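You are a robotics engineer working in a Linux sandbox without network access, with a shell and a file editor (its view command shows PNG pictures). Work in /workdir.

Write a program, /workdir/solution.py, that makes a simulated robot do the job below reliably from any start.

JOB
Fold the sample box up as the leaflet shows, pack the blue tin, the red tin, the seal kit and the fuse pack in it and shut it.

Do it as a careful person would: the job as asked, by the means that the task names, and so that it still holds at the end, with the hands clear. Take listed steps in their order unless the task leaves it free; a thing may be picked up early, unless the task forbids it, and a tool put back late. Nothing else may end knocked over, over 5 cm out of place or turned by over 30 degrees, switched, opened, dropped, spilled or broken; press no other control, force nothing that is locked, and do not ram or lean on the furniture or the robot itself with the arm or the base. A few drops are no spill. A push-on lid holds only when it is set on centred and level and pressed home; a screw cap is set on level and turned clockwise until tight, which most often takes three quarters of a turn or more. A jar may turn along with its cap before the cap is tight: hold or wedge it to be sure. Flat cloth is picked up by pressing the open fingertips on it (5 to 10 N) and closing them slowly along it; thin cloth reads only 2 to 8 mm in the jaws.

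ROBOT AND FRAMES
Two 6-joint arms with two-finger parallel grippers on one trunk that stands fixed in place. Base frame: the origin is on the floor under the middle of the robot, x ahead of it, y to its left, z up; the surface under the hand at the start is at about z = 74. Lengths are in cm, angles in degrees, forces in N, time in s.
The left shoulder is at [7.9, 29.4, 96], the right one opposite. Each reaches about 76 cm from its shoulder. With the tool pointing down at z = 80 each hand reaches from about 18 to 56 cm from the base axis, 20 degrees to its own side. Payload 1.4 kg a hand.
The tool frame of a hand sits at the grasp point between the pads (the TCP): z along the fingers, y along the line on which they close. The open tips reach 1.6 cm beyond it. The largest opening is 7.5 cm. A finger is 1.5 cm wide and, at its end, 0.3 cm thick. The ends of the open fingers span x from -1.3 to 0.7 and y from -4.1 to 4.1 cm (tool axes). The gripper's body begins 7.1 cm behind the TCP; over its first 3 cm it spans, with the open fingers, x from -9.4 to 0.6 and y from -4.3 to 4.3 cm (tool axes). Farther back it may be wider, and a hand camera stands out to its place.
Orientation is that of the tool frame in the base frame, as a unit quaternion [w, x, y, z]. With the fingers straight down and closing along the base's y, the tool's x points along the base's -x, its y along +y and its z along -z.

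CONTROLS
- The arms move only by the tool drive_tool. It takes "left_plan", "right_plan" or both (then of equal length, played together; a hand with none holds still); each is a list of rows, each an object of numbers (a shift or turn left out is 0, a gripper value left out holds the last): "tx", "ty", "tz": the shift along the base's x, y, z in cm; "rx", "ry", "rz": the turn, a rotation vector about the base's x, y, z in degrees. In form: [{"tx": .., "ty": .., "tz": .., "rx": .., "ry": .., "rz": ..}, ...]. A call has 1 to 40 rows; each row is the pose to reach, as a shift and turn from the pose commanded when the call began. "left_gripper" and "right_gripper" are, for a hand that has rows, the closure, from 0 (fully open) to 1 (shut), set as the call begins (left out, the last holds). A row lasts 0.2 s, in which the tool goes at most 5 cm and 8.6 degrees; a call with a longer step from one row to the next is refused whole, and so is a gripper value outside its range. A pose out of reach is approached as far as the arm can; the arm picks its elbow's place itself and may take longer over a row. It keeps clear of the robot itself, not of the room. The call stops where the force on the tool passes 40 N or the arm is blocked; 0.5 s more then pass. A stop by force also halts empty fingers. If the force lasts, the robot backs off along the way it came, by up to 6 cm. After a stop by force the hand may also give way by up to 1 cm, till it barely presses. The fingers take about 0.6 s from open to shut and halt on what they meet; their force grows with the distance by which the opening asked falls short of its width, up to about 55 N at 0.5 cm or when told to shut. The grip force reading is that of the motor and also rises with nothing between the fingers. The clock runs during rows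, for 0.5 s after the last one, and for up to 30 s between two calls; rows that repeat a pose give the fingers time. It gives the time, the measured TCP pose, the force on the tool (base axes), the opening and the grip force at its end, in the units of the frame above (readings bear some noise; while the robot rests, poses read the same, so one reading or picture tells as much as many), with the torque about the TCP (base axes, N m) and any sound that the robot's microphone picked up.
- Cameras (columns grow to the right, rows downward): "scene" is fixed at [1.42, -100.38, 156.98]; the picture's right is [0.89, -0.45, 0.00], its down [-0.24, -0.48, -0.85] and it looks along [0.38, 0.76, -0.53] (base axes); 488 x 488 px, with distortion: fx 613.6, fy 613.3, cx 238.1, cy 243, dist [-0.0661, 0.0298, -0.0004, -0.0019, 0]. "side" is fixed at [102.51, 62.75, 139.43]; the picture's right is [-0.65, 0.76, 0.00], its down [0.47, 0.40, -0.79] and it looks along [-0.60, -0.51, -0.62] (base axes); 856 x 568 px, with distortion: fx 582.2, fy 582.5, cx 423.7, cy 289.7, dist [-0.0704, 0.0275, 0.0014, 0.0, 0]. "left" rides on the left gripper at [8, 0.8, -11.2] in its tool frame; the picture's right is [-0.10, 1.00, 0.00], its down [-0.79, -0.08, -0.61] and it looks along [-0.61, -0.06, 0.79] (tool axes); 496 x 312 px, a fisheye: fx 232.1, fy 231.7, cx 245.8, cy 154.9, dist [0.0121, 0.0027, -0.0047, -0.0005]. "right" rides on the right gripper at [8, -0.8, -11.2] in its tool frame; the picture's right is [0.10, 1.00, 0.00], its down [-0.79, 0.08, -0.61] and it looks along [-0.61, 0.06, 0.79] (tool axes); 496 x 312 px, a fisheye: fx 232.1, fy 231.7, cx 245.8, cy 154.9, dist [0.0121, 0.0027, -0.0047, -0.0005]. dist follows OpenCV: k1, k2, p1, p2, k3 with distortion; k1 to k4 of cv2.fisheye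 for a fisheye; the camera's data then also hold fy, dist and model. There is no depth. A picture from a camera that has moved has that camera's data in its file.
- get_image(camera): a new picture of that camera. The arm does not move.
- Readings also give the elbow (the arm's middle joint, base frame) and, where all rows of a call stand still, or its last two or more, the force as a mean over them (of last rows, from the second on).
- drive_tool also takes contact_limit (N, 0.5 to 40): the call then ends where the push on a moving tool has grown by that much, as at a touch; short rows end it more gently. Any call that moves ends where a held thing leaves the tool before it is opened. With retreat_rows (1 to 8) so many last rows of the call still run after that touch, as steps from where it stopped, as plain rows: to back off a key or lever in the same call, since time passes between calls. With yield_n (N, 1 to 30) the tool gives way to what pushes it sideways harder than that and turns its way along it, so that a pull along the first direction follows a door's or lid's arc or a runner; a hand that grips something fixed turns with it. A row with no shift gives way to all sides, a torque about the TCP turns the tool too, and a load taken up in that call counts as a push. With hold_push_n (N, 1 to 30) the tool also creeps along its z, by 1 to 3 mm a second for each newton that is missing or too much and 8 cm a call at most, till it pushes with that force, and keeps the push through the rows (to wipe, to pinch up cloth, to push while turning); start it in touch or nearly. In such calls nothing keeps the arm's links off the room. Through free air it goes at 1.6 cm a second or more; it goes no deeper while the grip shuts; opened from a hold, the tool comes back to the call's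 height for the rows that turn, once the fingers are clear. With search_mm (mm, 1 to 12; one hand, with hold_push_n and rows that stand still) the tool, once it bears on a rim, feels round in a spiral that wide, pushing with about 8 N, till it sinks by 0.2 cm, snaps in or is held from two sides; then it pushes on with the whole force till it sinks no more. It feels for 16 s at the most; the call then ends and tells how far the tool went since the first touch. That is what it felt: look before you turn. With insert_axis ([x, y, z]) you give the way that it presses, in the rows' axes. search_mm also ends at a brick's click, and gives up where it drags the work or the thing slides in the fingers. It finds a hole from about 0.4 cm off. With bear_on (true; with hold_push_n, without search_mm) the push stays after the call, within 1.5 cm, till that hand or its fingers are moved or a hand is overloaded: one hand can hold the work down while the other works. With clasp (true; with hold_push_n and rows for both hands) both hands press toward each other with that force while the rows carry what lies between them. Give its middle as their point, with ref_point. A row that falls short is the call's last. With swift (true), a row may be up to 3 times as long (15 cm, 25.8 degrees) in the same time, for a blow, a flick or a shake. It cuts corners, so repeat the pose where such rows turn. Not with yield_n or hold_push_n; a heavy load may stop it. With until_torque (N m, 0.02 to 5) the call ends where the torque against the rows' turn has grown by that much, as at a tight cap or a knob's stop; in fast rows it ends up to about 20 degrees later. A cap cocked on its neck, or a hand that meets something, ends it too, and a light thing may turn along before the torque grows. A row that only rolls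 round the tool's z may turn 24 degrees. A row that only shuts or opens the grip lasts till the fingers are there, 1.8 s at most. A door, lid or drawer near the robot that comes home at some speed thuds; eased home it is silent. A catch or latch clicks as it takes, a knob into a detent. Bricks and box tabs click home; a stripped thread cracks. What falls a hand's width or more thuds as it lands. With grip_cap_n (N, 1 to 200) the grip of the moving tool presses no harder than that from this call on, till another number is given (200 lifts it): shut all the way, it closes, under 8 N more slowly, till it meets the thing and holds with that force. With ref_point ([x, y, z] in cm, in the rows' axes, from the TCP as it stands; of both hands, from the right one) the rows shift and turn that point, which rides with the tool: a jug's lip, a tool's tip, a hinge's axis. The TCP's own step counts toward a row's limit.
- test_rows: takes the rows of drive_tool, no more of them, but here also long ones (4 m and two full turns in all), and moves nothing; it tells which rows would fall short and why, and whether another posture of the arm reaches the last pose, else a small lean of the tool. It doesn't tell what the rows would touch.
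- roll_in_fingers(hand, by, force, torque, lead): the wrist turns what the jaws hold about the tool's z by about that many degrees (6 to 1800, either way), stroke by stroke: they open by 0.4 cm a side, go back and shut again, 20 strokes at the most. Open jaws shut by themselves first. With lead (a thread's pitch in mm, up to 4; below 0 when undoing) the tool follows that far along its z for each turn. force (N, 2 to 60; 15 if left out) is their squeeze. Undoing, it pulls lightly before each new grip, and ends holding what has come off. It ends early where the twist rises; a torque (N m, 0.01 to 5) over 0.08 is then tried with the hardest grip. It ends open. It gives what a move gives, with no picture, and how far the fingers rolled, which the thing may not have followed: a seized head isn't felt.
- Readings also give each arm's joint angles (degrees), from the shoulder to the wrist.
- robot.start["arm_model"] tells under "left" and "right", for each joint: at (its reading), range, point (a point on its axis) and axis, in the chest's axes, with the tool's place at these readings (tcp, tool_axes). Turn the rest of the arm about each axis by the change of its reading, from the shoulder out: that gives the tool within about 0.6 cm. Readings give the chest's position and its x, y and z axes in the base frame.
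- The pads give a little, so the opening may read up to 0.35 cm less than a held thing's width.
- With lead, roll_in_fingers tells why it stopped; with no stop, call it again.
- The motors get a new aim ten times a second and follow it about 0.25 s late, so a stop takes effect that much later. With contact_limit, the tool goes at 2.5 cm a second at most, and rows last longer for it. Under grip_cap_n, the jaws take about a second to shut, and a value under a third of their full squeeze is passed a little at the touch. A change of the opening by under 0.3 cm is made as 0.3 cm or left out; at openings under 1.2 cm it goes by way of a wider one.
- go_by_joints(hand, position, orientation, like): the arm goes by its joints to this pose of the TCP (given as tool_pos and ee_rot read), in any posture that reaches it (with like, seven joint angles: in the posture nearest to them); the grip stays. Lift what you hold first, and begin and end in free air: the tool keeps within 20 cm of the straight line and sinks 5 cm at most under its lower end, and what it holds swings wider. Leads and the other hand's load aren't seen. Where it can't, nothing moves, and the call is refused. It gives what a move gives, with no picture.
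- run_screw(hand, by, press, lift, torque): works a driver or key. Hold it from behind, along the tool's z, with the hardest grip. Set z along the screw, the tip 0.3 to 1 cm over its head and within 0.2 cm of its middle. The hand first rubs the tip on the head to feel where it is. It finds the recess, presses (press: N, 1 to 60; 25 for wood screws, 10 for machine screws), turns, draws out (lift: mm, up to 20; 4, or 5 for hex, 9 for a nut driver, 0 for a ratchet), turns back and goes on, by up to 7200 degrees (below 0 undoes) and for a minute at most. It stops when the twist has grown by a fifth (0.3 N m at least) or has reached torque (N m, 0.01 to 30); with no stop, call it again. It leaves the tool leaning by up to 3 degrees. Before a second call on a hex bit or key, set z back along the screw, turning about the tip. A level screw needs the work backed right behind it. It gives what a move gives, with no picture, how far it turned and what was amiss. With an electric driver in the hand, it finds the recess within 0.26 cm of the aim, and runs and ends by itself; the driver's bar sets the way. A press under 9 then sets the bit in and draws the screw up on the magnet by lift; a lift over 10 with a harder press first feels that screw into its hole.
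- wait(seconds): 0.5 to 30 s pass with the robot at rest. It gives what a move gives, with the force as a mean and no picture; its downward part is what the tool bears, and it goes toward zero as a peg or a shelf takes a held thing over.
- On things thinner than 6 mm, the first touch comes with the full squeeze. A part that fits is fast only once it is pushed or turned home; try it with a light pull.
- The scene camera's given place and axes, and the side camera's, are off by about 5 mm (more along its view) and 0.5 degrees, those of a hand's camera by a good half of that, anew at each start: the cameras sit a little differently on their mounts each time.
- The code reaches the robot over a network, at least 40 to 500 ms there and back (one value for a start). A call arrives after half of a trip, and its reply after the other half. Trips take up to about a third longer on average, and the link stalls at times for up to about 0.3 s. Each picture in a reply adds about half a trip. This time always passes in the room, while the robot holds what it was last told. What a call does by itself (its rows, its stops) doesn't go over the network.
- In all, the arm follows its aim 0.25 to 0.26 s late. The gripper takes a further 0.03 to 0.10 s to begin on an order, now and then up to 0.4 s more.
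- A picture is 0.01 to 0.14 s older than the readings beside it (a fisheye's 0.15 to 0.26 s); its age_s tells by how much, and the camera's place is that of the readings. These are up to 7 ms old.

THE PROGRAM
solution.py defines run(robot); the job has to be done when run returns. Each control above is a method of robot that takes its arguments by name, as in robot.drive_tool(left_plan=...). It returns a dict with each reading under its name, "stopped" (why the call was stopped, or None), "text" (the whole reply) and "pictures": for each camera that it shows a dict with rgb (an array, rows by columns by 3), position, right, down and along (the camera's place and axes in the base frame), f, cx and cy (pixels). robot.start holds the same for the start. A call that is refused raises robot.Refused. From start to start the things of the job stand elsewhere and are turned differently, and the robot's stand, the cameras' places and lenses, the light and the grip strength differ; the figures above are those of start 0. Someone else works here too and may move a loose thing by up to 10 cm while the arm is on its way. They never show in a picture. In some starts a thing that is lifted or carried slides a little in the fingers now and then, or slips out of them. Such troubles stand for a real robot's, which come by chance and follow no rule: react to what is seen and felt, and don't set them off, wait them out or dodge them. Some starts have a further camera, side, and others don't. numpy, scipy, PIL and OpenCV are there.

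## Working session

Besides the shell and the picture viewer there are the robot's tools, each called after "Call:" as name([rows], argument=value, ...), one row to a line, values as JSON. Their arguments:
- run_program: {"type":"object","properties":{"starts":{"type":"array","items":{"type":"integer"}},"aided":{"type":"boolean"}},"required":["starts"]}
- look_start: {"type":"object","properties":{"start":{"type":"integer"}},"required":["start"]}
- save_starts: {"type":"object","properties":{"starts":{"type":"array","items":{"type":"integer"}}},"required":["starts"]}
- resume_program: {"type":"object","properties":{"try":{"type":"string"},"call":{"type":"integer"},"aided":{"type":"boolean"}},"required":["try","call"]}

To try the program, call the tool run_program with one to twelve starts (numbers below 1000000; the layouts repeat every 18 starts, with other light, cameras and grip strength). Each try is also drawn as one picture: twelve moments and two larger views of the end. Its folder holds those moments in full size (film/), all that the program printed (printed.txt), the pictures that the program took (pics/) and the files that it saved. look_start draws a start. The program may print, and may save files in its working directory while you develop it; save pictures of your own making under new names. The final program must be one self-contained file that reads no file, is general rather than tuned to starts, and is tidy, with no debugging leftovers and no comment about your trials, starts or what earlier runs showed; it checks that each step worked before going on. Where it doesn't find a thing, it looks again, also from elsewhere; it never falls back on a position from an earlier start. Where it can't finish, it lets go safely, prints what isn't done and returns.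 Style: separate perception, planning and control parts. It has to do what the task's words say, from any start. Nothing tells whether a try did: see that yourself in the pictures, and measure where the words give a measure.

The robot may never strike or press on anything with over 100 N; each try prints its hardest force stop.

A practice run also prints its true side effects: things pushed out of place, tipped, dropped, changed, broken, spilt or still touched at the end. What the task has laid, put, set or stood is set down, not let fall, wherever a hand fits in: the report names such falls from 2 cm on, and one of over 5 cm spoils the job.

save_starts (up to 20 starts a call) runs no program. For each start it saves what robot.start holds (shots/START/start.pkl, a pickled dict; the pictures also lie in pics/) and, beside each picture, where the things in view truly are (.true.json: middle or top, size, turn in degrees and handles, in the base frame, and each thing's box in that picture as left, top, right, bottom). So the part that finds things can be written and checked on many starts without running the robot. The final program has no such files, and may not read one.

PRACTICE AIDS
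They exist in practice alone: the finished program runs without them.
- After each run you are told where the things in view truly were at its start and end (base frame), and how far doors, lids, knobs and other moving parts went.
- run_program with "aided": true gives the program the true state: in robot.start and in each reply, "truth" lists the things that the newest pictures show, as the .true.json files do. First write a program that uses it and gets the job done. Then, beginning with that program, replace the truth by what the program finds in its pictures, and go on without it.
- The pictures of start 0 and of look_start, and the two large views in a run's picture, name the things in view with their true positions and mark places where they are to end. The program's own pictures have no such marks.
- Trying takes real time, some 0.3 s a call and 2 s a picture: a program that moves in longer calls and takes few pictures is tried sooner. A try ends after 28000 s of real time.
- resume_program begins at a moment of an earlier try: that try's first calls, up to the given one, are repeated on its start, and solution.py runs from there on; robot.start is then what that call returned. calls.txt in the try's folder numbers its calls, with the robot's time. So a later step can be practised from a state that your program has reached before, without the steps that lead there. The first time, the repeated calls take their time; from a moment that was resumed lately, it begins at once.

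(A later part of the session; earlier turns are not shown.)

View /tmp/packed.png

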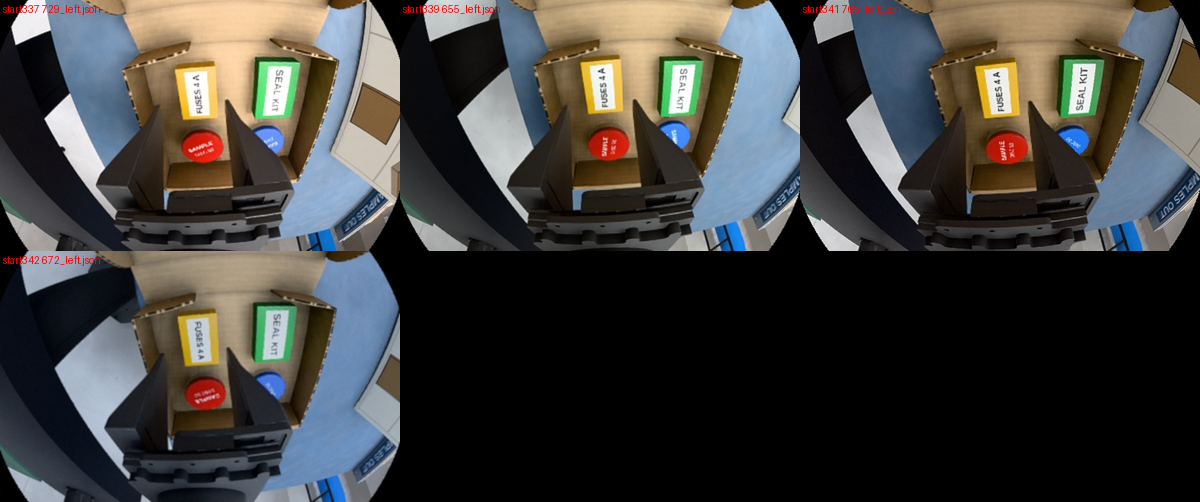

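View /tmp/m.png

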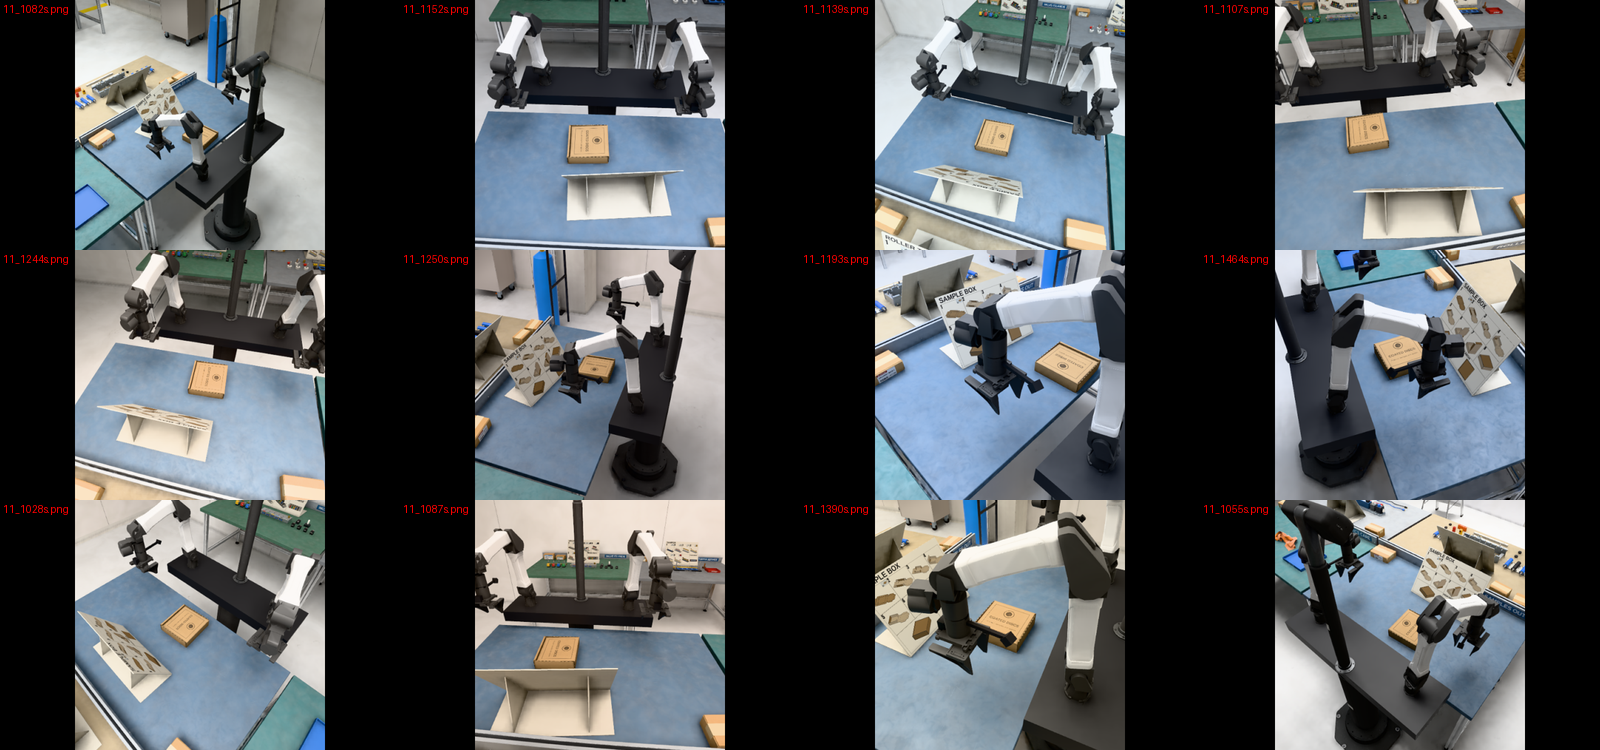

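```bash
cd /workdir && python -m py_compile solution.py && echo compiles; grep -nE "open\(|pickle|truth|imwrite|\.save\(|TODO|debug|\blog\(|\bst\(|harness|trial" solution.py; grep -n "print(" solution.py; grep -n "^import\|^from" solution.py; grep -n "^# [A-Z]" solution.py | head -30; python -m pyflakes solution.py 2>&1 | head -5; cmp solution.py dev/final_172.py && echo final
```

```text
compiles
277:    red, green, blue = np.log(rgb + 8).transpose(2, 0, 1)
2191:                print(f'the {arm.hand} hand is not clear yet: {trouble}')
2223:            print(f'{step.name}: {trouble}')
2232:            print('Not done:', ', '.join(step.name for step in STEPS[index:]))
2234:    print('The box is folded, packed and shut.')
6:import copy
7:import re
8:from collections import namedtuple
10:import cv2
11:import numpy as np
12:from scipy.optimize import least_squares
13:from scipy.sparse.csgraph import dijkstra
14:from scipy.spatial import cKDTree
15:from scipy.spatial.transform import Rotation
23:# Geometry
85:# Models of the box and of the things that go in it
87:# Box axes: the origin lies on the table under the middle of the base, U points away from
241:# Perception
660:# Planning
668:# Balls (x, y, z, radius in tool axes) that make up a finger, from its pad, and the rest of a hand.
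938:# Places (x, y, yaw) of the box at which the hands can do each part of the folding.
1081:# Control
1329:# The job
1333:# Poses for looking at the blank: shift from its base in x and to the arm's side, height, yaw, roll and pitch.
python3.13: No module named pyflakes
final
```

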